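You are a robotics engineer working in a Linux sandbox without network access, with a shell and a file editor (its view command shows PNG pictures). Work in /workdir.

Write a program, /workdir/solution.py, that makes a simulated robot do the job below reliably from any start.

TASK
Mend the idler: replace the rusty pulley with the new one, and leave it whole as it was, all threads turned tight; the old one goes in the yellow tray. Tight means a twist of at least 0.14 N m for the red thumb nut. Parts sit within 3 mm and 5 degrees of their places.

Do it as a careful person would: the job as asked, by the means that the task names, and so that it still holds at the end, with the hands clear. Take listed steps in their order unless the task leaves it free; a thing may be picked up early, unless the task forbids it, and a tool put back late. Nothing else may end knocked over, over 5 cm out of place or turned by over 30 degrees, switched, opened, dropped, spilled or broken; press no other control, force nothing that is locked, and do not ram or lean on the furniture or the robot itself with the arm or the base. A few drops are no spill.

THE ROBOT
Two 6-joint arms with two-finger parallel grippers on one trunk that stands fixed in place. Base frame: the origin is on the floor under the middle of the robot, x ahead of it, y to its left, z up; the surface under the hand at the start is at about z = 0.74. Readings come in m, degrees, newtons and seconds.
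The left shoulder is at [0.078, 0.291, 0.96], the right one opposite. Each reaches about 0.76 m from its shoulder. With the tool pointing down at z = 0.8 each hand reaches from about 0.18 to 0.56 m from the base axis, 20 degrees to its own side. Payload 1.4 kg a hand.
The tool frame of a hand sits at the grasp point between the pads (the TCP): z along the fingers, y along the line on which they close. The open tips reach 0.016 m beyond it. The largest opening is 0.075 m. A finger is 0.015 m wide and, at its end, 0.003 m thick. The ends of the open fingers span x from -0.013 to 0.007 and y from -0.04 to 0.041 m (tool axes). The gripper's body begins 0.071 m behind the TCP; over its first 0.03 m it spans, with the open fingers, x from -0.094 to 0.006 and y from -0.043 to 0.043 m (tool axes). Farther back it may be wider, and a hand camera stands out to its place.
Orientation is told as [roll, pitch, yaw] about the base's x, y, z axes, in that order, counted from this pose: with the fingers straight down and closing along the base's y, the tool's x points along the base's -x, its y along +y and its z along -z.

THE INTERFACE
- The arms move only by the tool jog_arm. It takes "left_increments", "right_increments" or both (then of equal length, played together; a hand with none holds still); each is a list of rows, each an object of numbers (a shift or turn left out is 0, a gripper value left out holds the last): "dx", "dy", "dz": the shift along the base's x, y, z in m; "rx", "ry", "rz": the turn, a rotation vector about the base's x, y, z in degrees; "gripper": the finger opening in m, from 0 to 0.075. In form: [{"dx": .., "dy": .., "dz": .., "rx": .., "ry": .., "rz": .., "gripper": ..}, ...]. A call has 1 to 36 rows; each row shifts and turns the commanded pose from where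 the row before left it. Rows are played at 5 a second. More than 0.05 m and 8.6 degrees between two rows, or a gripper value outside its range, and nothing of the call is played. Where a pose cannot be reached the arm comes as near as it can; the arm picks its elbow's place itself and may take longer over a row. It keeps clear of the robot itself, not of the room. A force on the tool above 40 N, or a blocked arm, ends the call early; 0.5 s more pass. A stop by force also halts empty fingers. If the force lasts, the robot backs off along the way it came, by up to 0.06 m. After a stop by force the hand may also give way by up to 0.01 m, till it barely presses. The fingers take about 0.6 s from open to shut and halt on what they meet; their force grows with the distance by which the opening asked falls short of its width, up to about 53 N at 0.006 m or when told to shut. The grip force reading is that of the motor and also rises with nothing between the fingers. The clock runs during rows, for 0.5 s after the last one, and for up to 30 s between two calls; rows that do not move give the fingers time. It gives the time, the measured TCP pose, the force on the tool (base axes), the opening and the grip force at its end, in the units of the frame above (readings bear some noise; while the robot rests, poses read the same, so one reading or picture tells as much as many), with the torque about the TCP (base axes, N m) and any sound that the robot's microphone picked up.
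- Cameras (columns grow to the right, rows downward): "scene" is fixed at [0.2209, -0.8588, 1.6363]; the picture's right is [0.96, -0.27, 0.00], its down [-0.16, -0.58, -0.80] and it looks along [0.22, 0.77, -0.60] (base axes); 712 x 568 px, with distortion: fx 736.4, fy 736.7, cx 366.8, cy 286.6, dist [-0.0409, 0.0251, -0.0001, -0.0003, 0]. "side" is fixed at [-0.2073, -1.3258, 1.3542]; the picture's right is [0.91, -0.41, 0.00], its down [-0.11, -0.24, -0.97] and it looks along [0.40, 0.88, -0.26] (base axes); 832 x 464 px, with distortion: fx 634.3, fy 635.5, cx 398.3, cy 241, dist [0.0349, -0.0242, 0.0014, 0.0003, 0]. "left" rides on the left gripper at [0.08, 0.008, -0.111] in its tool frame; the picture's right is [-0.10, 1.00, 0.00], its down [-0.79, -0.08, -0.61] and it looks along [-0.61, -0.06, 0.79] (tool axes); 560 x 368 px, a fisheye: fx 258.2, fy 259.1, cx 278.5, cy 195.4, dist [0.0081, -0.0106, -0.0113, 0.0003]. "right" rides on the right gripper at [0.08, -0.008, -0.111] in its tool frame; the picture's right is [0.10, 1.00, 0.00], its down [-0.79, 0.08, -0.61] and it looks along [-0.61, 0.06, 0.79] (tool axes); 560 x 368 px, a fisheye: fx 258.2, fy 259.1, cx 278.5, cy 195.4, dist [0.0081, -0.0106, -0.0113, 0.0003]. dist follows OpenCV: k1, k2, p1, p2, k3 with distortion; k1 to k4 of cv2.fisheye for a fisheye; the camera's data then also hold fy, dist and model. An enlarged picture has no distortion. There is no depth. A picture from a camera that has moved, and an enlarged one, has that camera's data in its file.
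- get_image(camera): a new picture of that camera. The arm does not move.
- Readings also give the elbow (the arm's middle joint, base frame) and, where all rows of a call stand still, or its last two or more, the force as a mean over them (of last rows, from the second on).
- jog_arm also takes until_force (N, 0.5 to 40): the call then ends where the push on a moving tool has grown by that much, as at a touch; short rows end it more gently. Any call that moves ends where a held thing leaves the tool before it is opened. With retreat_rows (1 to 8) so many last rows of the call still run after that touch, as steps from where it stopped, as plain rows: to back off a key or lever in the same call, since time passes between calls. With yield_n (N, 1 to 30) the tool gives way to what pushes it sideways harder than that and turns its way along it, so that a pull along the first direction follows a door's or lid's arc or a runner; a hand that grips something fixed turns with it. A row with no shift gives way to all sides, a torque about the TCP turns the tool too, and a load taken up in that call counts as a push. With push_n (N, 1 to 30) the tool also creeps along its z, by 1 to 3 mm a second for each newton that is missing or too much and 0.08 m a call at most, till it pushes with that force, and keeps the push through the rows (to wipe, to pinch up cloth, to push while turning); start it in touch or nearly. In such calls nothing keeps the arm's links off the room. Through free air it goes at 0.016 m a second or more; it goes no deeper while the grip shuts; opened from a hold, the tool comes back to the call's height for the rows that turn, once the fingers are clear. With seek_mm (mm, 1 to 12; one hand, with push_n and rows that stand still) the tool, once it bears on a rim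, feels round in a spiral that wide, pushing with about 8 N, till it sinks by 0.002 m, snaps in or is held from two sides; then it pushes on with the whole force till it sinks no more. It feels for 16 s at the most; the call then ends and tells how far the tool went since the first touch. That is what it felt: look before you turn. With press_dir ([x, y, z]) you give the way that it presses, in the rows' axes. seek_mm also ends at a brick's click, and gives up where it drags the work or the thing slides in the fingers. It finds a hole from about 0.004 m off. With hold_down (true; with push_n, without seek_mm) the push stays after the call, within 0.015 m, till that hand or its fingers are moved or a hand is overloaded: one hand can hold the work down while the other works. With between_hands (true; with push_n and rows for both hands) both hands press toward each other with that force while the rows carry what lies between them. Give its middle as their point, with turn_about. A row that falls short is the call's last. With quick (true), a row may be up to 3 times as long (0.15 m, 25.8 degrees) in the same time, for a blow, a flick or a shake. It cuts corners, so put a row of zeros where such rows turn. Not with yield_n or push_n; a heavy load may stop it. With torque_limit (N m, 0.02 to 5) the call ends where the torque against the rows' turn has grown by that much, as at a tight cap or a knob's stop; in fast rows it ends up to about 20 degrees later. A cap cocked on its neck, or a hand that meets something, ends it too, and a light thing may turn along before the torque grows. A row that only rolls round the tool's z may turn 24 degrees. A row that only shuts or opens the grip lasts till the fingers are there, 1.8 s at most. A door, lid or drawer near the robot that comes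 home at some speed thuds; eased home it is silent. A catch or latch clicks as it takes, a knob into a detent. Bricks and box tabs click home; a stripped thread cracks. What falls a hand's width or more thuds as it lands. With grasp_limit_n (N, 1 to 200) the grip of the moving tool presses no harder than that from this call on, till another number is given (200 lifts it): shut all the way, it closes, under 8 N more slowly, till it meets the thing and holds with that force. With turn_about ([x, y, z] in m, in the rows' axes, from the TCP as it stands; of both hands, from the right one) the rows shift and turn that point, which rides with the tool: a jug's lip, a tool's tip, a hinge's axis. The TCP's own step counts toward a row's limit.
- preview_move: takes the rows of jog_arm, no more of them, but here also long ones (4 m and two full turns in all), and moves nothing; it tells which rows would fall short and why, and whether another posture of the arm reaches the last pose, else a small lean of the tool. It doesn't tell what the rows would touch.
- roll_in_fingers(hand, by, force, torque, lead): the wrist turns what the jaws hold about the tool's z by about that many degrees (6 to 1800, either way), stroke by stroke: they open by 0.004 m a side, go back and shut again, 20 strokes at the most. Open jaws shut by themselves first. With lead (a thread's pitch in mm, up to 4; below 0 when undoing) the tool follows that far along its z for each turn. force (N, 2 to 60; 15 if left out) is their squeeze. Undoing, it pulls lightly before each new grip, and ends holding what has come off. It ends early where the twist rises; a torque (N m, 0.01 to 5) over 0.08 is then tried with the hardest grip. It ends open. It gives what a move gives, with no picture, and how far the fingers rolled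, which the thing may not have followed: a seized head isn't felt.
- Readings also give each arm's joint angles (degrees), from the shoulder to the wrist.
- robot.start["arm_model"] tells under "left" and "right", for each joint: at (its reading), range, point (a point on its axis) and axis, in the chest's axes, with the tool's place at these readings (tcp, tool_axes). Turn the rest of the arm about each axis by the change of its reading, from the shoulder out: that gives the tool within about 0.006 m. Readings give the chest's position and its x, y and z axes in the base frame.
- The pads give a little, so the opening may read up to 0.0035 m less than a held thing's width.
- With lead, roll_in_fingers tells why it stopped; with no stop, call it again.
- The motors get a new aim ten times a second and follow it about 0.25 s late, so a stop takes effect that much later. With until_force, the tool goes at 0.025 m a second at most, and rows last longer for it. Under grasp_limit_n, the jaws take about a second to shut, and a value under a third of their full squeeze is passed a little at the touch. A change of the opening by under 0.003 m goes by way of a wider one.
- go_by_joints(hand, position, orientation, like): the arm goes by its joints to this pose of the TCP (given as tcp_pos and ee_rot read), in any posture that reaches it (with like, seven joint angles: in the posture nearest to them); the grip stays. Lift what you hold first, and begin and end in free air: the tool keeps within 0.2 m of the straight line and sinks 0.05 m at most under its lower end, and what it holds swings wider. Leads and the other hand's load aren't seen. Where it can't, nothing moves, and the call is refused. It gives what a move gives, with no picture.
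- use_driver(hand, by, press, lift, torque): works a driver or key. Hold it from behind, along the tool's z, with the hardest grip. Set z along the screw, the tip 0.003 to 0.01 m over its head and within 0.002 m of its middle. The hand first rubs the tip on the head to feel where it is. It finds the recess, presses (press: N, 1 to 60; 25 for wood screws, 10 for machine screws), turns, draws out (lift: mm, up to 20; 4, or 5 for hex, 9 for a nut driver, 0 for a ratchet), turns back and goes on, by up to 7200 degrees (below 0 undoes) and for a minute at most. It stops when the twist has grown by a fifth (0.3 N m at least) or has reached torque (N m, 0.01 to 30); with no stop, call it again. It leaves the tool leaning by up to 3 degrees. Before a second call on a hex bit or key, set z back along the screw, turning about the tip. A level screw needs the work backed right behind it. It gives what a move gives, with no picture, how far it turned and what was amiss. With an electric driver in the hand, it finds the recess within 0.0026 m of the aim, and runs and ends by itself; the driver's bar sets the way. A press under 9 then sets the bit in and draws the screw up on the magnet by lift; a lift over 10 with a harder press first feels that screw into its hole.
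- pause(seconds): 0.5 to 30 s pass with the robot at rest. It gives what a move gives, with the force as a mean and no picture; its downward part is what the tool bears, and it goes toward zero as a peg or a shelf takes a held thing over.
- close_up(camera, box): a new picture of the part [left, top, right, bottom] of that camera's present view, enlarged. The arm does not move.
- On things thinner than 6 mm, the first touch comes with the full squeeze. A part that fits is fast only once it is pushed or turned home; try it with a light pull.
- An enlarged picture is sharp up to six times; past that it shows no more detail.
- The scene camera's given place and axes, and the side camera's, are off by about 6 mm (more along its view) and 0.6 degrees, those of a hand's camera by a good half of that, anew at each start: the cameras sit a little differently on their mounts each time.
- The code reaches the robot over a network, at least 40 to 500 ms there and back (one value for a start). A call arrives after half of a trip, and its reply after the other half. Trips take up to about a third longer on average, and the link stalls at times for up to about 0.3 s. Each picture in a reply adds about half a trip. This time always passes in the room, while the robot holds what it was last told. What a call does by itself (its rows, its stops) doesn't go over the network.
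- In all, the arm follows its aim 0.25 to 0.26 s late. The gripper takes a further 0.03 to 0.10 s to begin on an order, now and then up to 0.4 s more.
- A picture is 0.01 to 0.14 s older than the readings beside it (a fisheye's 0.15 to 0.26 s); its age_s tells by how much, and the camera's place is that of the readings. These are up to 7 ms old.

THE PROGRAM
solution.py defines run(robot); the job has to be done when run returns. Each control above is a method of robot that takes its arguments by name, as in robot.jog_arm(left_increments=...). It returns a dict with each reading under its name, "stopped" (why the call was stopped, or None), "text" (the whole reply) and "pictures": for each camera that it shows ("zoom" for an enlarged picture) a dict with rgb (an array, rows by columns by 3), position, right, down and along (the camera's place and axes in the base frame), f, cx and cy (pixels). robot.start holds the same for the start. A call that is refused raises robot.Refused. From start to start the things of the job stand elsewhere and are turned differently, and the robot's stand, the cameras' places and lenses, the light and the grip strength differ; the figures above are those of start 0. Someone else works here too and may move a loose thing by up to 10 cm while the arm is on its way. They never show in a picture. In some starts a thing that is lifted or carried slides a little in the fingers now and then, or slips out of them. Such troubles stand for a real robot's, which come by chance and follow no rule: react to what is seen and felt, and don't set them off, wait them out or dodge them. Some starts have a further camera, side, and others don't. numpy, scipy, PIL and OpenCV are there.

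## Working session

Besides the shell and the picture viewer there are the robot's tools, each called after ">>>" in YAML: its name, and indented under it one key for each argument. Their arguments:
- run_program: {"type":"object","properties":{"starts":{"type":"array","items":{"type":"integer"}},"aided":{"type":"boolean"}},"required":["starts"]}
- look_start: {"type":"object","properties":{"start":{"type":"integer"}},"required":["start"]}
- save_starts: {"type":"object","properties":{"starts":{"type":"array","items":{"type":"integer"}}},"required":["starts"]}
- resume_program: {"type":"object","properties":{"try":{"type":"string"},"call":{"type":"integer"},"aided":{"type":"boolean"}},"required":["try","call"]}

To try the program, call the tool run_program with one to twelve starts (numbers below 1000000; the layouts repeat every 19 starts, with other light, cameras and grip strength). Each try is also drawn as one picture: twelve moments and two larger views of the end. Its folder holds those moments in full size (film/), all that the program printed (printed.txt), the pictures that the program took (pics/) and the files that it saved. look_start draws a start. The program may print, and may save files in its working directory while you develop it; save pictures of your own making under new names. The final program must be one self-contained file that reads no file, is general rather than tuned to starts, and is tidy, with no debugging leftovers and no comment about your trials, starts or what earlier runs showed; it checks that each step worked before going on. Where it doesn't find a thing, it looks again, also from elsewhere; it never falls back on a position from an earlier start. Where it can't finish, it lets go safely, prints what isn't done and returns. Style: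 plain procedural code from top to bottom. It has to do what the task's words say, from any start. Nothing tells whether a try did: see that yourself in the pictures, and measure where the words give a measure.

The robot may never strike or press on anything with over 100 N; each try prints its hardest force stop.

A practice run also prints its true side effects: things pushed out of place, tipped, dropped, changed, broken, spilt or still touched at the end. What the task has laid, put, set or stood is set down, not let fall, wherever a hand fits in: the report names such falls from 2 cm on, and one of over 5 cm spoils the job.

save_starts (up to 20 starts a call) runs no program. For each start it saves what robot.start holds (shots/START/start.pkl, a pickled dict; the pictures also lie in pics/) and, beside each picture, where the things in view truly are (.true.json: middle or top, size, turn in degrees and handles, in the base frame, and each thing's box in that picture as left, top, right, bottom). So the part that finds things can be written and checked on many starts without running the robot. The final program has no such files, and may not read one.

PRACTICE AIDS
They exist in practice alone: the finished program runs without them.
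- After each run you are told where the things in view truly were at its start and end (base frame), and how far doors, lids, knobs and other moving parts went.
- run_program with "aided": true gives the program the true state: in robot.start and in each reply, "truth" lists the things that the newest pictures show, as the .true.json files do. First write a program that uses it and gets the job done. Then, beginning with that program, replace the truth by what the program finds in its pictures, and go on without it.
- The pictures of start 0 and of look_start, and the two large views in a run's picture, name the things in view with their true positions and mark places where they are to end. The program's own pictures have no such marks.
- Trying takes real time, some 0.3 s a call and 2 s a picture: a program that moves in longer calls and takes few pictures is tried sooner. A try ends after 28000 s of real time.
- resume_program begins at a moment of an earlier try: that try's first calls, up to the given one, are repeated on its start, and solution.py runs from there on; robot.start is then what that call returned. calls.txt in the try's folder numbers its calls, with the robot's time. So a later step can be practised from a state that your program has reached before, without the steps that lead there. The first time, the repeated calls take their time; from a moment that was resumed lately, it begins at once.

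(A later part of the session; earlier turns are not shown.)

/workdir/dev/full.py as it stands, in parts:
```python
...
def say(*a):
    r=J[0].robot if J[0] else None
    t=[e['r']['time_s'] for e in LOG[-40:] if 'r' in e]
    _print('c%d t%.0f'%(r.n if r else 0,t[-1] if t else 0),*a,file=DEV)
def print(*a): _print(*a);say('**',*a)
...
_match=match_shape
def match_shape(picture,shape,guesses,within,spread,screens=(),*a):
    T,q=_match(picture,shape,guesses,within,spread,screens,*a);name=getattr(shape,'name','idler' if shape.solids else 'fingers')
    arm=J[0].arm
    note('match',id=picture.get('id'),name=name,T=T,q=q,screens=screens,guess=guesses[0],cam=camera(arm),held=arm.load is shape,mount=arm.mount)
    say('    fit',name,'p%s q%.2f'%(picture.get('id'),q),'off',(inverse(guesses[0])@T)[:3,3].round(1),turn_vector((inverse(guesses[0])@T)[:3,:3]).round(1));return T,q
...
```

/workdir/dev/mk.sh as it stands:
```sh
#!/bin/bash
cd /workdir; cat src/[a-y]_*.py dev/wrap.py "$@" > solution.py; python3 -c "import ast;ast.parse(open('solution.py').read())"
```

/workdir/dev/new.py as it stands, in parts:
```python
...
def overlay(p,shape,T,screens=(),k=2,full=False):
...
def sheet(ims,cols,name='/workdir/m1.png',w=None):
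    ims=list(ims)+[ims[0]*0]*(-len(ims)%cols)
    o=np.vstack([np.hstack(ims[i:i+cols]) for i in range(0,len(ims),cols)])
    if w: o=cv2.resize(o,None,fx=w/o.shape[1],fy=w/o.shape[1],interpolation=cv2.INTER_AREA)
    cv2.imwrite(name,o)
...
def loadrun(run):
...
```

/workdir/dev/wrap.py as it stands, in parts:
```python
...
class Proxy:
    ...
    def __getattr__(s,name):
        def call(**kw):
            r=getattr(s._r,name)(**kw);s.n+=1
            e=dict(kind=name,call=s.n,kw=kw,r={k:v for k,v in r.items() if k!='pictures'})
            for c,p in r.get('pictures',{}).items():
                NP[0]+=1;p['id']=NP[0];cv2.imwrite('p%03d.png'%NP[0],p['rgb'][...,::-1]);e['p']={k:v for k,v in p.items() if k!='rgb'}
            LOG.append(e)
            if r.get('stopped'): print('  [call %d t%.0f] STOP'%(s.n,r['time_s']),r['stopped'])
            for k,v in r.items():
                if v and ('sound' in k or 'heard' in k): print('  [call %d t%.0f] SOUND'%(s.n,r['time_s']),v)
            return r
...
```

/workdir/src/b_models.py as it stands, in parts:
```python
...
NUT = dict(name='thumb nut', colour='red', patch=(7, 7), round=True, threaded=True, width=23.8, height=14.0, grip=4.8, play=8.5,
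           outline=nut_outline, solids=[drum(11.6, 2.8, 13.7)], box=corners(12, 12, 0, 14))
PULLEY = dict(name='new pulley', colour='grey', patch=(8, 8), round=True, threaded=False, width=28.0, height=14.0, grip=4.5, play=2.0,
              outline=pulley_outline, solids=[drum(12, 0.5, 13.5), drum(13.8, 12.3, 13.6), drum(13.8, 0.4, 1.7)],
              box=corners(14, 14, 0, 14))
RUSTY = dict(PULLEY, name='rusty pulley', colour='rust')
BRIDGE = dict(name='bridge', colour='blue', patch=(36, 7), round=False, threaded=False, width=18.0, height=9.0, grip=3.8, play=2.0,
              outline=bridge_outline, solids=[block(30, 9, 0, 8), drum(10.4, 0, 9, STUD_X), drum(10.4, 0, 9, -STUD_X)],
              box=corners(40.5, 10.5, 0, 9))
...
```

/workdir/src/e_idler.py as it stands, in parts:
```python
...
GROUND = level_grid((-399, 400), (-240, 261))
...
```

>>> run_program:
  starts: [0,2,11,14]
  aided: true

```text
start 0: the program crashed; ended at 5 s after 3 calls; force stops 0; side effects: none; picture: runs/014_start0/film.png
truly, at the start (base frame, m): pulley middle [0.339, 0.078, 0.747], turned 32.0 degrees; pulley middle [0.478, 0.02, 0.793], turned -90.0 degrees; brass spacer middle [0.478, 0.02, 0.807], turned -90.0 degrees; idler bridge middle [0.478, 0.05, 0.819], turned -90.0 degrees; red thumb nut middle [0.478, 0.08, 0.83], turned -90.0 degrees; red thumb nut middle [0.478, 0.02, 0.83], turned -90.0 degrees; rusty pulley middle [0.478, 0.08, 0.807], turned -90.0 degrees; yellow tray top [0.438, 0.25, 0.744], turned -90.0 degrees; yellow tray middle [0.438, 0.25, 0.752], turned -90.0 degrees
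truly, at the end (base frame, m): pulley middle [0.339, 0.078, 0.747], turned 32.0 degrees; brass spacer middle [0.478, 0.08, 0.793], turned -90.0 degrees; pulley middle [0.478, 0.02, 0.793], turned -90.0 degrees; brass spacer middle [0.478, 0.02, 0.807], turned -90.0 degrees; idler bridge middle [0.478, 0.05, 0.819], turned -90.0 degrees; red thumb nut middle [0.478, 0.08, 0.83], turned -90.0 degrees; red thumb nut middle [0.478, 0.02, 0.83], turned -90.0 degrees; rusty pulley middle [0.478, 0.08, 0.807], turned -90.0 degrees; yellow tray top [0.438, 0.25, 0.744], turned -90.0 degrees; yellow tray middle [0.438, 0.25, 0.752], turned -90.0 degrees
^^^^^^^^^^^^^^^^^^^^^^^^^^^^^^^^^^^^^^^^^^^^^^^^^
TypeError: match_shape() got an unexpected keyword argument 'grain'

cpu 0 s, pics 1
Traceback (most recent call last):
  File "solution.py", line 1290, in run
    try: f(Proxy(robot))
         ~^^^^^^^^^^^^^^
  File "solution.py", line 1261, in run
    persist(job, name, action, arguments)
    ~~~~~~~^^^^^^^^^^^^^^^^^^^^^^^^^^^^^^
  File "solution.py", line 1334, in persist
    return _persist(job,name,action,arguments)
  File "solution.py", line 1230, in persist
    return action(job, *arguments)
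  File "solution.py", line 768, in find_rust
    use(job, arm)
    ~~~^^^^^^^^^^
  File "solution.py", line 745, in use
    study_idler(job, arm)
    ~~~~~~~~~~~^^^^^^^^^^
  File "solution.py", line 719, in study_idler
    find_mount(arm)
    ~~~~~~~~~~^^^^^
  File "solution.py", line 591, in find_mount
    frame, quality = match_shape(picture, fingers, guesses, 13, [4, 4, 4, 0.25, 0.25, 0.25], grain=0.8)
                     ~~~~~~~~~~~^^^^^^^^^^^^^^^^^^^^^^^^^^^^^^^^^^^^^^^^^^^^^^^^^^^^^^^^^^^^^^^^^^^^^^^
TypeError: match_shape() got an unexpected keyword argument 'grain'

During handling of the above exception, another exception occurred:

Traceback (most recent call last):
  File "solution.py", line 1291, in run
    except Exception: print(traceback.format_exc())
                      ~~~~~^^^^^^^^^^^^^^^^^^^^^^^^
  File "solution.py", line 1300, in print
    def print(*a): _print(*a);say('**',*a)
                              ~~~^^^^^^^^^
  File "solution.py", line 1298, in say
    t=[e['r']['time_s'] for e in LOG[-40:] if 'r' in e]
       ~~~~~~^^^^^^^^^^
KeyError: 'time_s'

During handling of the above exception, another exception occurred:

Traceback (most recent call last):
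  File "solution.py", line 1292, in run
    finally: pickle.dump(LOG,open('log.pkl','wb'));print('cpu %.0f s, pics %d'%(time.process_time()-t,NP[0]))
                                                   ~~~~~^^^^^^^^^^^^^^^^^^^^^^^^^^^^^^^^^^^^^^^^^^^^^^^^^^^^^
  File "solution.py", line 1300, in print
    def print(*a): _print(*a);say('**',*a)
                              ~~~^^^^^^^^^
  File "solution.py", line 1298, in say
    t=[e['r']['time_s'] for e in LOG[-40:] if 'r' in e]
       ~~~~~~^^^^^^^^^^
KeyError: 'time_s'

start 2: the program crashed; ended at 6 s after 3 calls; force stops 0; side effects: none; picture: runs/014_start2/film.png
truly, at the start (base frame, m): pulley middle [0.388, -0.131, 0.747], turned -104.0 degrees; brass spacer middle [0.478, -0.02, 0.793], turned -90.0 degrees; pulley middle [0.478, -0.08, 0.793], turned -90.0 degrees; brass spacer middle [0.478, -0.08, 0.807], turned -90.0 degrees; idler bridge middle [0.478, -0.05, 0.819], turned -90.0 degrees; red thumb nut middle [0.478, -0.02, 0.83], turned -90.0 degrees; red thumb nut middle [0.478, -0.08, 0.83], turned -90.0 degrees; rusty pulley middle [0.478, -0.02, 0.807], turned -90.0 degrees; yellow tray top [0.438, 0.15, 0.744], turned -90.0 degrees; yellow tray middle [0.438, 0.15, 0.752], turned -90.0 degrees; leaflet middle [0.68, 0.011, 0.873], turned -79.0 degrees
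truly, at the end (base frame, m): pulley middle [0.388, -0.131, 0.747], turned -104.0 degrees; brass spacer middle [0.478, -0.02, 0.793], turned -90.0 degrees; pulley middle [0.478, -0.08, 0.793], turned -90.0 degrees; brass spacer middle [0.478, -0.08, 0.807], turned -90.0 degrees; idler bridge middle [0.478, -0.05, 0.819], turned -90.0 degrees; red thumb nut middle [0.478, -0.02, 0.83], turned -90.0 degrees; red thumb nut middle [0.478, -0.08, 0.83], turned -90.0 degrees; rusty pulley middle [0.478, -0.02, 0.807], turned -90.0 degrees; yellow tray top [0.438, 0.15, 0.744], turned -90.0 degrees; yellow tray middle [0.438, 0.15, 0.752], turned -90.0 degrees; leaflet middle [0.68, 0.011, 0.873], turned -79.0 degrees
^^^^^^^^^^^^^^^^^^^^^^^^^^^^^^^^^^^^^^^^^^^^^^^^^
TypeError: match_shape() got an unexpected keyword argument 'grain'

cpu 0 s, pics 1
Traceback (most recent call last):
  File "solution.py", line 1290, in run
    try: f(Proxy(robot))
         ~^^^^^^^^^^^^^^
  File "solution.py", line 1261, in run
    persist(job, name, action, arguments)
    ~~~~~~~^^^^^^^^^^^^^^^^^^^^^^^^^^^^^^
  File "solution.py", line 1334, in persist
    return _persist(job,name,action,arguments)
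  File "solution.py", line 1230, in persist
    return action(job, *arguments)
  File "solution.py", line 768, in find_rust
    use(job, arm)
    ~~~^^^^^^^^^^
  File "solution.py", line 745, in use
    study_idler(job, arm)
    ~~~~~~~~~~~^^^^^^^^^^
  File "solution.py", line 719, in study_idler
    find_mount(arm)
    ~~~~~~~~~~^^^^^
  File "solution.py", line 591, in find_mount
    frame, quality = match_shape(picture, fingers, guesses, 13, [4, 4, 4, 0.25, 0.25, 0.25], grain=0.8)
                     ~~~~~~~~~~~^^^^^^^^^^^^^^^^^^^^^^^^^^^^^^^^^^^^^^^^^^^^^^^^^^^^^^^^^^^^^^^^^^^^^^^
TypeError: match_shape() got an unexpected keyword argument 'grain'

During handling of the above exception, another exception occurred:

Traceback (most recent call last):
  File "solution.py", line 1291, in run
    except Exception: print(traceback.format_exc())
                      ~~~~~^^^^^^^^^^^^^^^^^^^^^^^^
  File "solution.py", line 1300, in print
    def print(*a): _print(*a);say('**',*a)
                              ~~~^^^^^^^^^
  File "solution.py", line 1298, in say
    t=[e['r']['time_s'] for e in LOG[-40:] if 'r' in e]
       ~~~~~~^^^^^^^^^^
KeyError: 'time_s'

During handling of the above exception, another exception occurred:

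Traceback (most recent call last):
  File "solution.py", line 1292, in run
    finally: pickle.dump(LOG,open('log.pkl','wb'));print('cpu %.0f s, pics %d'%(time.process_time()-t,NP[0]))
                                                   ~~~~~^^^^^^^^^^^^^^^^^^^^^^^^^^^^^^^^^^^^^^^^^^^^^^^^^^^^^
  File "solution.py", line 1300, in print
    def print(*a): _print(*a);say('**',*a)
                              ~~~^^^^^^^^^
  File "solution.py", line 1298, in say
    t=[e['r']['time_s'] for e in LOG[-40:] if 'r' in e]
       ~~~~~~^^^^^^^^^^
KeyError: 'time_s'

start 11: the program crashed; ended at 5 s after 3 calls; force stops 0; side effects: none; picture: runs/014_start11/film.png
truly, at the start (base frame, m): pulley middle [0.509, -0.203, 0.747], turned 2.0 degrees; brass spacer middle [0.478, -0.02, 0.793], turned -90.0 degrees; pulley middle [0.478, -0.08, 0.793], turned -90.0 degrees; brass spacer middle [0.478, -0.08, 0.807], turned -90.0 degrees; idler bridge middle [0.478, -0.05, 0.819], turned -90.0 degrees; red thumb nut middle [0.478, -0.02, 0.83], turned -90.0 degrees; red thumb nut middle [0.478, -0.08, 0.83], turned -90.0 degrees; rusty pulley middle [0.478, -0.02, 0.807], turned -90.0 degrees; yellow tray top [0.359, -0.059, 0.744], turned 93.0 degrees; yellow tray middle [0.359, -0.059, 0.752], turned 93.0 degrees
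truly, at the end (base frame, m): pulley middle [0.509, -0.203, 0.747], turned 2.0 degrees; brass spacer middle [0.478, -0.02, 0.793], turned -90.0 degrees; pulley middle [0.478, -0.08, 0.793], turned -90.0 degrees; brass spacer middle [0.478, -0.08, 0.807], turned -90.0 degrees; idler bridge middle [0.478, -0.05, 0.819], turned -90.0 degrees; red thumb nut middle [0.478, -0.02, 0.83], turned -90.0 degrees; red thumb nut middle [0.478, -0.08, 0.83], turned -90.0 degrees; rusty pulley middle [0.478, -0.02, 0.807], turned -90.0 degrees; yellow tray top [0.359, -0.059, 0.744], turned 93.0 degrees; yellow tray middle [0.359, -0.059, 0.752], turned 93.0 degrees
^^^^^^^^^^^^^^^^^^^^^^^^^^^^^^^^^^^^^^^^^^^^^^^^^
TypeError: match_shape() got an unexpected keyword argument 'grain'

cpu 0 s, pics 1
Traceback (most recent call last):
  File "solution.py", line 1290, in run
    try: f(Proxy(robot))
         ~^^^^^^^^^^^^^^
  File "solution.py", line 1261, in run
    persist(job, name, action, arguments)
    ~~~~~~~^^^^^^^^^^^^^^^^^^^^^^^^^^^^^^
  File "solution.py", line 1334, in persist
    return _persist(job,name,action,arguments)
  File "solution.py", line 1230, in persist
    return action(job, *arguments)
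  File "solution.py", line 768, in find_rust
    use(job, arm)
    ~~~^^^^^^^^^^
  File "solution.py", line 745, in use
    study_idler(job, arm)
    ~~~~~~~~~~~^^^^^^^^^^
  File "solution.py", line 719, in study_idler
    find_mount(arm)
    ~~~~~~~~~~^^^^^
  File "solution.py", line 591, in find_mount
    frame, quality = match_shape(picture, fingers, guesses, 13, [4, 4, 4, 0.25, 0.25, 0.25], grain=0.8)
                     ~~~~~~~~~~~^^^^^^^^^^^^^^^^^^^^^^^^^^^^^^^^^^^^^^^^^^^^^^^^^^^^^^^^^^^^^^^^^^^^^^^
TypeError: match_shape() got an unexpected keyword argument 'grain'

During handling of the above exception, another exception occurred:

Traceback (most recent call last):
  File "solution.py", line 1291, in run
    except Exception: print(traceback.format_exc())
                      ~~~~~^^^^^^^^^^^^^^^^^^^^^^^^
  File "solution.py", line 1300, in print
    def print(*a): _print(*a);say('**',*a)
                              ~~~^^^^^^^^^
  File "solution.py", line 1298, in say
    t=[e['r']['time_s'] for e in LOG[-40:] if 'r' in e]
       ~~~~~~^^^^^^^^^^
KeyError: 'time_s'

During handling of the above exception, another exception occurred:

Traceback (most recent call last):
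  File "solution.py", line 1292, in run
    finally: pickle.dump(LOG,open('log.pkl','wb'));print('cpu %.0f s, pics %d'%(time.process_time()-t,NP[0]))
                                                   ~~~~~^^^^^^^^^^^^^^^^^^^^^^^^^^^^^^^^^^^^^^^^^^^^^^^^^^^^^
  File "solution.py", line 1300, in print
    def print(*a): _print(*a);say('**',*a)
                              ~~~^^^^^^^^^
  File "solution.py", line 1298, in say
    t=[e['r']['time_s'] for e in LOG[-40:] if 'r' in e]
       ~~~~~~^^^^^^^^^^
KeyError: 'time_s'

start 14: the program crashed; ended at 7 s after 3 calls; force stops 0; side effects: none; picture: runs/014_start14/film.png
truly, at the start (base frame, m): pulley middle [0.474, 0.305, 0.747], turned -103.0 degrees; brass spacer middle [0.387, 0.288, 0.793], turned -45.0 degrees; pulley middle [0.43, 0.246, 0.793], turned -45.0 degrees; brass spacer middle [0.43, 0.246, 0.807], turned -45.0 degrees; idler bridge middle [0.409, 0.267, 0.819], turned -45.0 degrees; red thumb nut middle [0.387, 0.288, 0.83], turned -45.0 degrees; red thumb nut middle [0.43, 0.246, 0.83], turned -45.0 degrees; rusty pulley middle [0.387, 0.289, 0.807], turned -45.0 degrees; yellow tray top [0.239, 0.38, 0.744], turned -45.0 degrees; yellow tray middle [0.239, 0.38, 0.752], turned -45.0 degrees; leaflet middle [0.518, 0.54, 0.873], turned -35.0 degrees
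truly, at the end (base frame, m): pulley middle [0.474, 0.305, 0.747], turned -103.0 degrees; brass spacer middle [0.387, 0.288, 0.793], turned -45.0 degrees; pulley middle [0.43, 0.246, 0.793], turned -45.0 degrees; brass spacer middle [0.43, 0.246, 0.807], turned -45.0 degrees; idler bridge middle [0.409, 0.267, 0.819], turned -45.0 degrees; red thumb nut middle [0.387, 0.288, 0.83], turned -45.0 degrees; red thumb nut middle [0.43, 0.246, 0.83], turned -45.0 degrees; rusty pulley middle [0.387, 0.289, 0.807], turned -45.0 degrees; yellow tray top [0.239, 0.38, 0.744], turned -45.0 degrees; yellow tray middle [0.239, 0.38, 0.752], turned -45.0 degrees; leaflet middle [0.518, 0.54, 0.873], turned -35.0 degrees
^^^^^^^^^^^^^^^^^^^^^^^^^^^^^^^^^^^^^^^^^^^^^^^^^
TypeError: match_shape() got an unexpected keyword argument 'grain'

cpu 0 s, pics 1
Traceback (most recent call last):
  File "solution.py", line 1290, in run
    try: f(Proxy(robot))
         ~^^^^^^^^^^^^^^
  File "solution.py", line 1261, in run
    persist(job, name, action, arguments)
    ~~~~~~~^^^^^^^^^^^^^^^^^^^^^^^^^^^^^^
  File "solution.py", line 1334, in persist
    return _persist(job,name,action,arguments)
  File "solution.py", line 1230, in persist
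    return action(job, *arguments)
  File "solution.py", line 768, in find_rust
    use(job, arm)
    ~~~^^^^^^^^^^
  File "solution.py", line 745, in use
    study_idler(job, arm)
    ~~~~~~~~~~~^^^^^^^^^^
  File "solution.py", line 719, in study_idler
    find_mount(arm)
    ~~~~~~~~~~^^^^^
  File "solution.py", line 591, in find_mount
    frame, quality = match_shape(picture, fingers, guesses, 13, [4, 4, 4, 0.25, 0.25, 0.25], grain=0.8)
                     ~~~~~~~~~~~^^^^^^^^^^^^^^^^^^^^^^^^^^^^^^^^^^^^^^^^^^^^^^^^^^^^^^^^^^^^^^^^^^^^^^^
TypeError: match_shape() got an unexpected keyword argument 'grain'

During handling of the above exception, another exception occurred:

Traceback (most recent call last):
  File "solution.py", line 1291, in run
    except Exception: print(traceback.format_exc())
                      ~~~~~^^^^^^^^^^^^^^^^^^^^^^^^
  File "solution.py", line 1300, in print
    def print(*a): _print(*a);say('**',*a)
                              ~~~^^^^^^^^^
  File "solution.py", line 1298, in say
    t=[e['r']['time_s'] for e in LOG[-40:] if 'r' in e]
       ~~~~~~^^^^^^^^^^
KeyError: 'time_s'

During handling of the above exception, another exception occurred:

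Traceback (most recent call last):
  File "solution.py", line 1292, in run
    finally: pickle.dump(LOG,open('log.pkl','wb'));print('cpu %.0f s, pics %d'%(time.process_time()-t,NP[0]))
                                                   ~~~~~^^^^^^^^^^^^^^^^^^^^^^^^^^^^^^^^^^^^^^^^^^^^^^^^^^^^^
  File "solution.py", line 1300, in print
    def print(*a): _print(*a);say('**',*a)
                              ~~~^^^^^^^^^
  File "solution.py", line 1298, in say
    t=[e['r']['time_s'] for e in LOG[-40:] if 'r' in e]
       ~~~~~~^^^^^^^^^^
KeyError: 'time_s'
```

```bash
cd /workdir; python3 - <<'EOF'
p='dev/full.py';s=open(p).read()
s=s.replace("if 'r' in e]","if 'time_s' in e.get('r',{})]").replace("screens=(),*a):","screens=(),*a,**k):").replace("screens,*a);name","screens,*a,**k);name")
s=s.replace("def print(*a): _print(*a);say('**',*a)","def print(*a): _print(' '.join(map(str,a))[-400:]);say('**',*a)")
open(p,'w').write(s)
p='dev/wrap.py';s=open(p).read()
s=s.replace("print('  [call %d t%.0f] SOUND'%(s.n,r['time_s']),v)","print('  [call %d t%.0f] SOUND'%(s.n,r.get('time_s',0)),v)")
open(p,'w').write(s)
EOF
dev/mk.sh dev/full.py
```

```text
(no output)
```

>>> run_program:
  starts: [0]
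  aided: true

```text
start 0: the program ran to its end; ended at 840 s after 531 calls; force stops 0; side effects: none; picture: runs/015_start0/film.png
truly, at the start (base frame, m): pulley middle [0.339, 0.078, 0.747], turned 32.0 degrees; pulley middle [0.478, 0.02, 0.793], turned -90.0 degrees; brass spacer middle [0.478, 0.02, 0.807], turned -90.0 degrees; idler bridge middle [0.478, 0.05, 0.819], turned -90.0 degrees; red thumb nut middle [0.478, 0.08, 0.83], turned -90.0 degrees; red thumb nut middle [0.478, 0.02, 0.83], turned -90.0 degrees; rusty pulley middle [0.478, 0.08, 0.807], turned -90.0 degrees; yellow tray top [0.438, 0.25, 0.744], turned -90.0 degrees; yellow tray middle [0.438, 0.25, 0.752], turned -90.0 degrees
truly, at the end (base frame, m): pulley middle [0.478, 0.08, 0.807], turned 45.0 degrees; brass spacer middle [0.478, 0.08, 0.793], turned -90.0 degrees; pulley middle [0.478, 0.02, 0.793], turned -90.0 degrees; brass spacer middle [0.478, 0.02, 0.807], turned -90.0 degrees; idler bridge middle [0.478, 0.05, 0.819], turned -90.0 degrees; red thumb nut middle [0.478, 0.08, 0.83], turned -19.0 degrees; red thumb nut middle [0.478, 0.02, 0.83], turned -158.0 degrees; rusty pulley middle [0.437, 0.27, 0.751], turned -66.0 degrees; yellow tray top [0.438, 0.25, 0.744], turned -90.0 degrees; yellow tray middle [0.438, 0.25, 0.752], turned -90.0 degrees
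put the new pulley on: it does not come into line with the stud
The idler is mended.
cpu 42 s, pics 125
```

```bash
cd /workdir
grep -v "twist_at\|whereabouts" runs/015_start0/dev.txt | cut -c1-140 | head -150
```

```text
c0 t0 ===== find the idler
c0 t0 ===== find the rusty pulley
c3 t5     fit fingers p1 q1.00 off [-3.7  0.7 11.3] [-0.2 -0.2  0.1]
c7 t9     fit idler p3 q0.37 off [ 5.1 -8.1 -9.8] [-1.6 -0.9  2. ]
c7 t9     fit idler p3 q0.95 off [ 2.2 -9.4 -6.7] [ 0.5  2.1 13.3]
c9 t13     fit idler p4 q0.92 off [-0.4 -6.7 -3.1] [-1.   0.2  0.6]
c11 t16     fit idler p5 q0.98 off [-0.1  0.2 -2.9] [ 0.4 -0.4  0. ]
c13 t19     fit idler p6 q0.95 off [ 1.  -1.8 -3.3] [-0.2  0.   0.4]
c15 t21     fit idler p7 q0.99 off [-1.  -1.5 -2.7] [-0.2  0.  -0. ]
c16 t21 ===== find the tray
c16 t21 > locate yellow tray
c18 t24   likely_places yellow tray = <[198.  27.   0.] y0 l0.0>
c18 t24 ===== find the new pulley
c18 t24 > locate new pulley
c20 t26   likely_places new pulley = <[ 27. 138.   0.] y0 l0.0> <[ 156. -102.    0.] y0 l0.0> <[-174. -189.   -0.] y0 l0.0>
c21 t26     fit new pulley p11 q0.85 off [-0.5 -3.7 -8.1] [-0.2  0.1  0. ]
c21 t26   see_part new pulley = <[ 26.5 134.3  -8.1] y-0 l0.3>
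c21 t26 ===== take the first nut off
c23 t29     fit idler p12 q0.95 off [-0.2 -1.9 -4.4] [-0.  -0.2  0.1]
c24 t29     fit thumb nut p13 q0.84 off [-0.2 -0.2 -0.2] [0.3 0.  0. ]
c24 t29   see_part thumb nut = <[29.8 -0.2 82.8] y0 l0.3>
c24 t29   nut_height thumb nut = -0.20
c24 t29 > spin thumb nut 7.10
c48 t130     fit idler p14 q0.96 off [-2.3 -1.2 -3.4] [-0.  -0.1 -0. ]
c49 t130     fit thumb nut p15 q0.86 off [ 0.2 -0.   6. ] [ 0.3 -0.1 -0. ]
c49 t130   see_part thumb nut = <[30.2 -0.  89. ] y-0 l0.4>
c49 t130   nut_height thumb nut = 5.98
c49 t130   plan thumb nut table = left <[ 5.1  0.  19.2] y180 l158.0> table
c49 t130 > pick_up left thumb nut
c51 t132     fit idler p16 q0.94 off [-1.2 -1.9 -2.7] [-0.  -0.1 -0. ]
c52 t132     fit thumb nut p17 q0.88 off [0.3 0.  6. ] [0.3 0.  0. ]
c52 t132   see_part thumb nut = <[30.3  0.  89. ] y0 l0.3>
c57 t138   slide (6, 6) {'give': 4.5} came 6.2 z 97.1 F [ 0.6 -0.2 -2. ] w 22.3
c58 t140 > set_down left table
c58 t140   table_spot left thumb nut = <[72. 84.  0.] y0 l0.0>
c60 t142   table_spot left thumb nut = <[72. 84.  0.] y0 l0.0>
c61 t142     fit thumb nut p19 q0.86 off [ 0.2  0.4 -0.6] [-0.3 -0.1 -0. ]
c70 t152   slide (-17, 2.5) {} came -13.5 z -1.4 F [-3.8  1.7  8.2] w 22.3
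c73 t155     fit thumb nut p20 q0.82 off [-0.4 -0.6 -1.1] [-0.1  0.2 -0. ]
c73 t155   see_part thumb nut = <[72.  83.1 -1.1] y0 l0.2>
c73 t155 ===== take the second nut off
c75 t158     fit idler p21 q0.93 off [-1.4 -2.1 -3.1] [-0.1  0.  -0. ]
c76 t158     fit thumb nut p22 q0.81 off [-0.2 -0.2 -0. ] [ 0.2 -0.1  0. ]
c76 t158   see_part thumb nut = <[-30.2  -0.2  83. ] y-0 l0.2>
c76 t158   nut_height thumb nut = -0.01
c76 t158 > spin thumb nut 6.91
c99 t255     fit idler p23 q0.93 off [-0.3 -2.7 -2.9] [-0.2  0.1  0. ]
c100 t255     fit thumb nut p24 q0.91 off [-0.1  0.3  6.1] [ 0.2 -0.2 -0. ]
c100 t255   see_part thumb nut = <[-30.1   0.3  89.1] y-0 l0.3>
c100 t255   nut_height thumb nut = 6.11
c100 t255   plan thumb nut table = left <[ 5.1  0.  19.2] y180 l158.0> table
c100 t255 > pick_up left thumb nut
c102 t257     fit idler p25 q0.96 off [-1.2 -1.6 -4.1] [-0.2  0.1  0. ]
c103 t257     fit thumb nut p26 q0.86 off [-0.2  0.2  5.9] [ 0.2 -0.1  0. ]
c103 t257   see_part thumb nut = <[-30.2   0.2  88.9] y-0 l0.3>
c108 t264   slide (6, 6) {'give': 4.5} came 5.9 z 96.6 F [ 0.5  0.3 -1.5] w 22.3
c109 t265 > set_down left table
c109 t265   table_spot left thumb nut = <[-75.  90.  -0.] y0 l0.0>
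c111 t267   table_spot left thumb nut = <[-75.  90.  -0.] y0 l0.0>
c112 t267     fit thumb nut p28 q0.82 off [-0.1 -0.  -0.2] [-0.3  0.1  0. ]
c119 t275   slide (-17, 2.5) {} came -9.4 z 0.8 F [-1.3  1.2  1.6] w 22.3
c122 t278     fit thumb nut p29 q0.81 off [-0.5 -0.3  1.3] [-0.1  0.4  0. ]
c122 t278   see_part thumb nut = <[-74.8  89.5   1.3] y-12 l0.4>
c122 t278 ===== take the bridge off
c122 t278   plan bridge table = left <[ 4.7  0.  18.3] y-0 l158.0> table
c122 t278 > pick_up left bridge
c124 t282     fit idler p30 q0.89 off [-1.5 -0.8 -3.8] [-0.1  0.1 -0.2]
c125 t282     fit bridge p31 q0.77 off [ 0.4 -0.1 -0.1] [-0.8 -0.8  0. ]
c125 t282   see_part bridge = <[ 0.4 -0.1 73.9] y0 l1.1>
c133 t292   slide (np.float64(20.5), 6) {'give': 4.5} came 21.2 z 96.7 F [ 2.1 -0.7 -2. ] w 17.0
c134 t293 > set_down left table
c134 t293   table_spot left bridge = <[-57. 180.  -0.] y0 l0.0>
c136 t296   table_spot left bridge = <[-57. 180.  -0.] y0 l0.0>
c137 t296     fit bridge p33 q0.64 off [-0.5 -0.1 -1.1] [-1.2  0.5 -0.1]
c137 t296     fit bridge p33 q0.64 off [ 0.3 -0.2 -0.5] [ -1.4 -32.   -0.5]
c144 t305   slide (-17, 2.5) {} came -9.4 z 1.6 F [-3.1  2.2  3.8] w 17.0
c147 t307     fit bridge p34 q0.83 off [-1.   0.4  1.3] [-0.2  0.6 -0.1]
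c147 t307   see_part bridge = <[-57.8 178.7   1.3] y36 l0.6>
c147 t307 ===== put the rusty pulley in the tray
c147 t307   plan rusty pulley tray = left <[ 4.9  0.  18.9] y180 l158.0> tray
c147 t307 > pick_up left rusty pulley
c149 t311     fit idler p35 q0.92 off [-0.7 -0.  -4. ] [-0.  -0.1  0. ]
c150 t311     fit rusty pulley p36 q0.73 off [-0.1 -0.6 -0.7] [0.2 0.  0. ]
c150 t311   see_part rusty pulley = <[29.9 -0.6 59.3] y0 l0.2>
c160 t324   slide (np.float64(34.5), 6) {'give': 4.5} came 34.7 z 96.1 F [ 0.7  0.5 -1.5] w 26.5
c161 t326 > set_down left tray
c163 t328   likely_places yellow tray = <[204.  39.   0.] y0 l0.0> <[174.  39.   0.] y90 l0.0>
c164 t328     fit rusty pulley p38 q0.75 off [ 0.2 -0.6 -0.5] [-0.2 -0.1 -0. ]
c173 t339   slide (-17, 2.5) {} came -13.9 z 1.8 F [-3.3 -0.5  6.5] w 26.5
c176 t342     fit rusty pulley p39 q0.78 off [-0.  -0.6 -1.7] [ 0.1 -0.7 -0. ]
c176 t342   see_part rusty pulley = <[219.6  45.5   2.3] y24 l0.7>
c176 t342 ===== put the new pulley on
c176 t342   plan new pulley idler = left <[ 4.9  0.  18.9] y180 l158.0> idler
c176 t342 > pick_up left new pulley
c178 t346     fit new pulley p40 q0.82 off [ 0.3  2.8 -0.7] [ 0.7 -0.9 -0. ]
c178 t346   see_part new pulley = <[ 28.1 139.1  -0.7] y-0 l1.1>
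c182 t352 > put_on left
c184 t354     fit new pulley p41 q0.71 off [0.4 1.2 1.4] [-0.3 -0.1  0. ]
c184 t354 > line_up left <[ 31.    1.6 117.9] y60 l158.3>
c186 t356     fit new pulley p42 q0.71 off [-1.1 -0.8 -0.6] [ 1.1  0.7 -0. ]
c187 t356     fit idler p43 q0.95 off [-2.6 -0.8 -3.5] [-0.  -0.1 -0.1]
c189 t358     fit new pulley p44 q0.71 off [1.2 0.9 0.7] [-1.1 -0.7  0. ]
c190 t358     fit idler p45 q0.96 off [-2.6 -0.7 -3.2] [-0.  -0.1 -0.1]
c192 t360     fit new pulley p46 q0.72 off [-1.2 -0.9 -0.7] [ 1.1  0.4 -0. ]
c193 t360     fit idler p47 q0.97 off [-2.6 -1.  -3.5] [-0.1 -0.1 -0. ]
c195 t363     fit new pulley p48 q0.73 off [1.2 0.9 0.8] [-1.1 -0.5  0. ]
c196 t363     fit idler p49 q0.97 off [-2.5 -1.1 -3.1] [-0.1 -0.1 -0.1]
c198 t365     fit new pulley p50 q0.75 off [-1.3 -1.1 -0.9] [ 1.  0. -0.]
c199 t365     fit idler p51 q0.95 off [-2.7 -0.9 -3.2] [-0.1 -0.1 -0.1]
c201 t368     fit new pulley p52 q0.70 off [1.2 1.1 0.8] [-1.  0.  0.]
c201 t368     fit new pulley p52 q0.70 off [0.7 0.6 1.4] [ 22.7 -21.5  -0. ]
c202 t368     fit idler p53 q0.95 off [-2.4 -1.2 -2.9] [-0.2 -0.1 -0.1]
c204 t370     fit new pulley p54 q0.72 off [-1.1 -1.1 -0.8] [ 0.7 -0.5 -0. ]
c205 t370     fit idler p55 q0.96 off [-2.8 -0.8 -3.4] [-0.1 -0.1 -0.1]
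c207 t373     fit new pulley p56 q0.73 off [1.1 1.1 0.8] [-0.6  0.5  0. ]
c208 t373     fit idler p57 q0.97 off [-2.5 -1.3 -3.2] [-0.1 -0.1 -0. ]
c208 t373 ** put the new pulley on: it does not come into line with the stud
c208 t373 > set_down left table
c208 t373   table_spot left new pulley = <[ 9. 87.  0.] y0 l0.0>
c210 t375   table_spot left new pulley = <[ 6. 87.  0.] y0 l0.0>
c211 t375     fit new pulley p59 q0.68 off [0.3 0.1 0.2] [-0.  -0.1 -0. ]
c211 t375     fit new pulley p59 q0.67 off [ 0.1 -0.   0.3] [ 23.7 -21.6  -0.2]
c218 t384   slide (-17, 2.5) {} came -9.0 z 0.9 F [-4.6  1.8  4. ] w 26.4
c221 t387     fit new pulley p60 q0.71 off [-1.8 -2.  -0.2] [-0.2 -1.2 -0. ]
c221 t387   see_part new pulley = <[ 4.2 85.5 -0.2] y0 l1.2>
c221 t387   plan new pulley idler = left <[ 4.9  0.  18.9] y180 l158.0> idler
c221 t387 > pick_up left new pulley
c223 t389     fit new pulley p61 q0.74 off [ 0.   0.1 -0.4] [-0.2 -1.3  0. ]
c223 t389   see_part new pulley = <[ 4.3 85.7 -0.4] y0 l1.3>
c227 t394 > put_on left
c229 t396     fit new pulley p62 q0.73 off [1.3 1.2 1. ] [-0.1  0.2  0. ]
c229 t396 > line_up left <[ 30.3   0.5 118.6] y60 l158.3>
c231 t398     fit new pulley p63 q0.73 off [0. 0. 0.] [-0.1 -0.   0. ]
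c232 t398     fit idler p64 q0.95 off [-2.7 -1.2 -3.3] [-0.1 -0.1 -0. ]
c234 t400     fit new pulley p65 q0.73 off [0. 0. 0.] [ 0. -0. -0.]
c235 t400     fit idler p66 q0.97 off [-2.6 -1.2 -3.2] [-0.1 -0.1 -0.1]
c237 t403     fit new pulley p67 q0.71 off [0. 0. 0.] [-0.  0.  0.]
c238 t403     fit idler p68 q0.95 off [-2.3 -1.3 -3.4] [-0.1 -0.  -0. ]
c240 t405     fit new pulley p69 q0.72 off [-0.  -0.  -0.1] [ 0. -0. -0.]
c241 t405     fit idler p70 q0.96 off [-3.1 -0.9 -3.3] [-0.  -0.  -0.1]
c243 t407     fit new pulley p71 q0.74 off [0. 0. 0.] [-0.  0.  0.]
c244 t407     fit idler p72 q0.97 off [-2.7 -1.  -3.1] [-0.1 -0.1 -0.1]
c246 t410     fit new pulley p73 q0.72 off [-0.  0.  0.] [0. 0. 0.]
c247 t410     fit idler p74 q0.97 off [-2.5 -1.2 -3.2] [-0.  -0.1 -0. ]
c249 t412   slide (-8, 4) {} came -8.5 z 88.1 F [ 4.1 -1.7  0.5] w 26.5
c259 t424   slide (np.float64(-33.45031836401233), 4) {'give': 3.5} came -29.4 z 59.6 F [-3.8  2.4  1.9] w 26.5
c262 t427     fit idler p75 q0.94 off [-2.7 -1.3 -2.7] [-0.1 -0.1 -0. ]
c263 t427     fit new pulley p76 q0.66 off [-0.6 -0.6 -1.4] [ 0.2 -0.   0. ]
c263 t427   see_part new pulley = <[29.4 -0.6 58.6] y-0 l0.2>
c263 t427 ===== put the bridge on
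```

View /workdir/runs/015_start0/film.png

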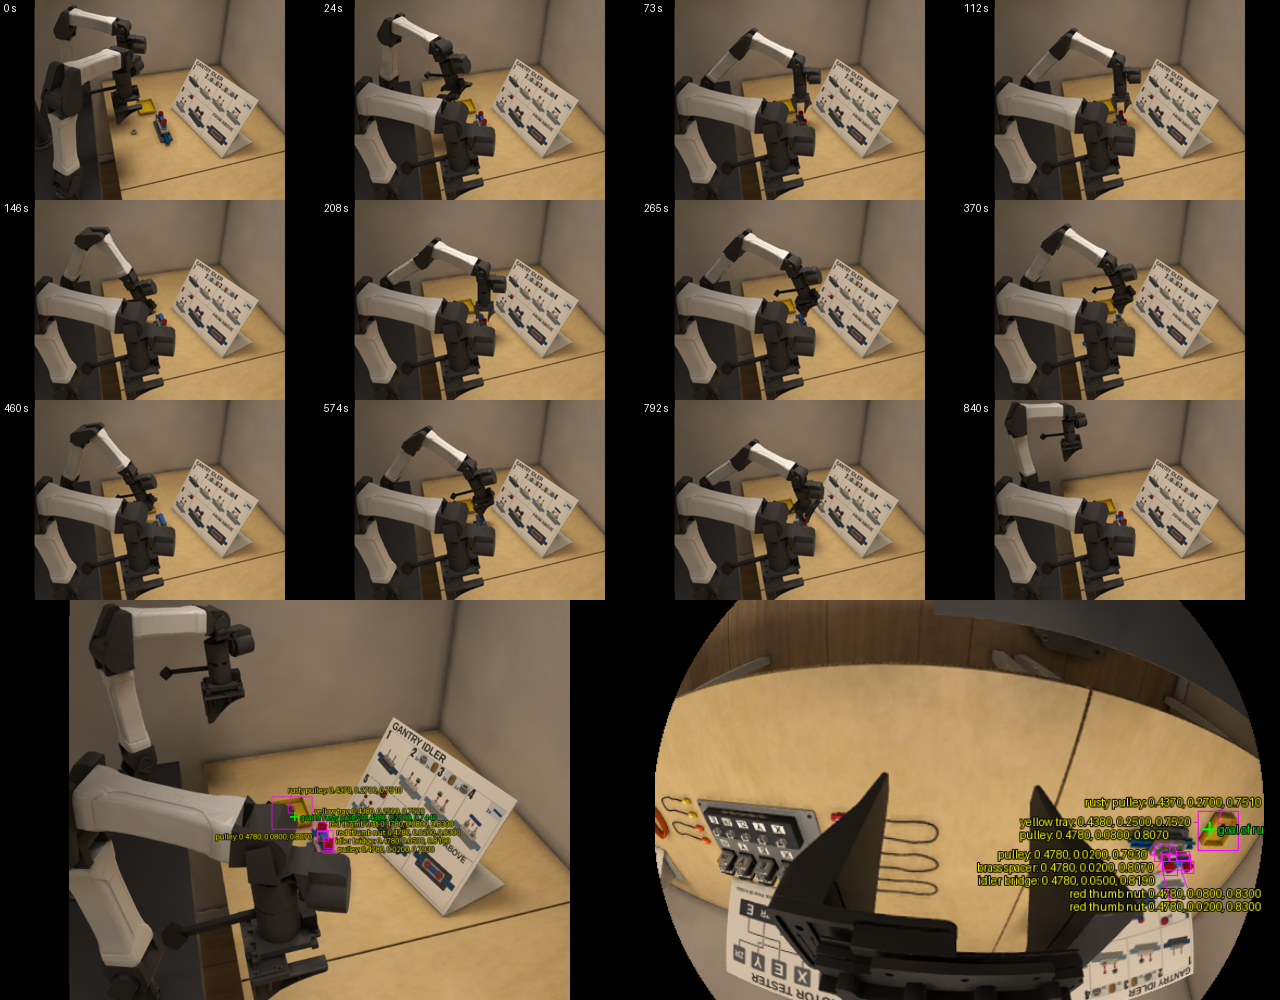

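```bash
cd /workdir; grep -v "twist_at\|whereabouts\|fit idler" runs/015_start0/dev.txt | cut -c1-120 | sed -n '/put the bridge on/,$p' | grep -v see_part; grep "twist_at" runs/015_start0/dev.txt | awk '{printf "%s ", $6}'; cat > dev/h7.py <<'EOF'
exec(open('/workdir/dev/new.py').read())
import sys
L,P=loadrun(15);M={e['id']:e for e in L if e['kind']=='match'}
S={s['name']:SimpleNamespace(**s) for s in (NUT,PULLEY,RUSTY,BRIDGE)}
ims=[overlay(P[i],S[M[i]['name']],M[i]['T'],M[i]['screens']) for i in (42,44,63,38,36,76,33,39)]
sheet(ims,4)
sv=[e for e in L if e['kind']=='survey']
sheet([np.dstack([np.unpackbits(e['bare'])[:GROUND[...,0].size].reshape(GROUND.shape[:2])*255]*3).astype('u1') for e in sv[:6]]+[(np.nan_to_num(e['tints'].astype('f4'),nan=-9)[...,[1,0,0]]*[200,0,300]+128).clip(0,255).astype('u1') for e in sv[:6]],6,'m2.png')
EOF
python3 dev/h7.py
```

```text
c263 t427 ===== put the bridge on
c263 t427   plan bridge idler = left <[ 4.7  0.  18.3] y-0 l158.0> idler
c263 t427 > pick_up left bridge
c265 t431     fit bridge p77 q0.73 off [ 0.5 -3.9  1.1] [-0.6  0.5  0.2]
c269 t436 > put_on left
c271 t439     fit bridge p78 q0.64 off [1.6 0.2 1.6] [ 0.3  0.7 -0.1]
c271 t439     fit bridge p78 q0.65 off [0.5 0.3 2.1] [  0.3 -31.3  -0.1]
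c271 t439 > line_up left <[  0.6  -0.  116.5] y-0 l158.3>
c273 t441     fit bridge p79 q0.61 off [ 0.1 -0.2  0.1] [-1.1 -0.2  0.1]
c273 t441     fit bridge p79 q0.57 off [ 0.1 -0.2  0.2] [ -0.7 -32.1  -0.1]
c276 t444     fit bridge p81 q0.63 off [0.1 0.  0.1] [ 0.2 -0.2 -0.1]
c276 t444     fit bridge p81 q0.62 off [0.3 0.1 0.5] [  0.9 -32.1  -0.4]
c279 t447   slide (-8, 4) {} came -8.5 z 88.4 F [1.8 0.3 0.5] w 17.0
c284 t453   slide (np.float64(-19.46716226011233), 4) {'give': 3.5} came -16.0 z 72.4 F [ 4.  -1.5  6.3] w 17.0
c288 t455     fit bridge p84 q0.77 off [ 0.2 -0.2 -0.6] [-0.4 -0.6 -0.2]
c288 t455 ===== screw the first nut tight
c288 t455   plan thumb nut idler = left <[ 5.1  0.  19.2] y180 l158.0> idler
c288 t455 > pick_up left thumb nut
c290 t460     fit thumb nut p85 q0.78 off [ 0.7  0.5 -1.6] [-0.   0.1 -0. ]
c294 t466 > put_on left
c296 t468     fit thumb nut p86 q0.87 off [-0.3 -0.7 -0.7] [ 0.1 -0.2  0. ]
c296 t468 > line_up left <[ 33.5   0.6 119.6] y12 l157.7>
c298 t470     fit thumb nut p87 q0.87 off [-0.1 -0.1 -0.1] [ 0.   0.1 -0. ]
c301 t473     fit thumb nut p89 q0.90 off [0.  0.1 0.1] [-0.   0.1 -0. ]
c304 t475     fit thumb nut p91 q0.87 off [0.1 0.1 0.1] [ 0.1 -0.1 -0. ]
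c307 t478   slide (-8, 4) {} came -7.6 z 87.9 F [0.9 1.4 3.6] w 22.5
c310 t481   slide (np.float64(-11.373217024364521), 3) {'give': 2.5} came -1.4 z 87.3 F [-2.9  1.4  2.9] w 22.5
c314 t484     fit thumb nut p94 q0.89 off [-0.   0.1  5.2] [ 0.1 -0.2  0. ]
c317 t487     fit thumb nut p96 q0.88 off [-0.1  0.1  6.1] [0.3 0.  0. ]
c317 t487   nut_height thumb nut = 6.11
c317 t487 > spin thumb nut -2.50
c330 t533     fit thumb nut p98 q0.85 off [-0.2 -0.1  3.2] [ 0.2  0.1 -0. ]
c330 t533   nut_height thumb nut = 3.19
c330 t533 > spin thumb nut -1.29
c340 t564     fit thumb nut p100 q0.86 off [-0.   0.1  2. ] [ 0.3 -0.  -0. ]
c340 t564   nut_height thumb nut = 1.95
c340 t564 > tighten thumb nut
c402 t640   tighten thumb nut = True
c405 t644     fit thumb nut p102 q0.84 off [-0.2 -0.1 -0.1] [ 0.3  0.  -0. ]
c405 t644   nut_height thumb nut = -0.14
c405 t644 ===== screw the second nut tight
c405 t644   plan thumb nut idler = left <[ 5.1  0.  19.2] y180 l158.0> idler
c405 t644 > pick_up left thumb nut
c407 t647     fit thumb nut p103 q0.82 off [-0.8  0.2  1. ] [-0.1  0.4  0. ]
c411 t653 > put_on left
c413 t655     fit thumb nut p104 q0.90 off [0.6 0.9 1.8] [-0.6  0.3  0. ]
c413 t655 > line_up left <[-29.1   0.1 117.3] y12 l158.7>
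c415 t657     fit thumb nut p105 q0.89 off [-0.1 -0.  -0.1] [ 0.1 -0.  -0. ]
c418 t659     fit thumb nut p107 q0.90 off [0.  0.  0.1] [-0.1 -0.   0. ]
c421 t662     fit thumb nut p109 q0.92 off [0.  0.1 0.1] [0.1 0.  0. ]
c424 t664     fit thumb nut p111 q0.95 off [0.  0.1 0. ] [ 0.2 -0.  -0. ]
c427 t667   slide (-8, 4) {} came -6.8 z 90.1 F [0.  0.2 1. ] w 22.7
c430 t670   slide (np.float64(-12.247401841690817), 3) {'give': 2.5} came -1.9 z 88.9 F [ 1.4 -1.   4. ] w 22.7
c434 t672     fit thumb nut p114 q0.81 off [-0.4  0.1  5.9] [ 0.  -0.5 -0. ]
c437 t676     fit thumb nut p116 q0.90 off [-0.  -0.1  6.1] [ 0.3 -0.1 -0. ]
c437 t676   nut_height thumb nut = 6.10
c437 t676 > spin thumb nut -2.50
c450 t721     fit thumb nut p118 q0.85 off [-0.2 -0.2  3.1] [ 0.1 -0.2 -0. ]
c450 t721   nut_height thumb nut = 3.13
c450 t721 > spin thumb nut -1.23
c460 t752     fit thumb nut p120 q0.85 off [-0.2 -0.1  1.7] [ 0.3 -0.1 -0. ]
c460 t752   nut_height thumb nut = 1.74
c460 t752 > tighten thumb nut
c522 t828   tighten thumb nut = True
c525 t832     fit thumb nut p122 q0.84 off [-0.2 -0.   0. ] [ 0.3 -0.  -0. ]
c525 t832   nut_height thumb nut = 0.03
c525 t832 ===== see that the rusty pulley is in the tray
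c525 t832 > locate yellow tray
c527 t835   likely_places yellow tray = <[204.  45.   0.] y0 l0.0> <[174.  45.   0.] y90 l0.0>
c527 t835 > locate rusty pulley
c529 t837   likely_places rusty pulley = <[225.  54.   0.] y0 l0.0>
c530 t837     fit rusty pulley p125 q1.00 off [-3.  -6.1  1.7] [ 1.7 -0.6  0. ]
c530 t837 ** The idler is mended.
c531 t840 ** cpu 42 s, pics 125
0.06 0.02 0.03 0.02 0.06 0.01 -0.02 0.02 0.05 0.04 0.08 0.05 0.03 0.03 0.02 -0.03 -0.06 0.04 0.01 0.04 0.11 0.04 0.03 0.07 0.05 -0.00 0.02 0.05 0.08 0.08 0.05 0.06 0.11 0.02 0.01 0.06 -0.00 -0.01 0.09 0.08 0.02 0.06 0.09 0.14 0.33 0.37 0.02 0.04 0.06 0.05 0.03 0.06 0.03 -0.02 0.08 0.06 0.06 0.03 0.05 0.04 -0.01 0.04 0.07 0.05 0.09 0.04 0.06 0.04 0.05 0.02 0.04 0.03 0.05 0.05 0.09 0.05 0.07 0.02 0.04 0.12 0.01 0.07 0.09 0.05 0.05 -0.00 0.04 0.12 -0.00 0.19 0.37 0.36 
```

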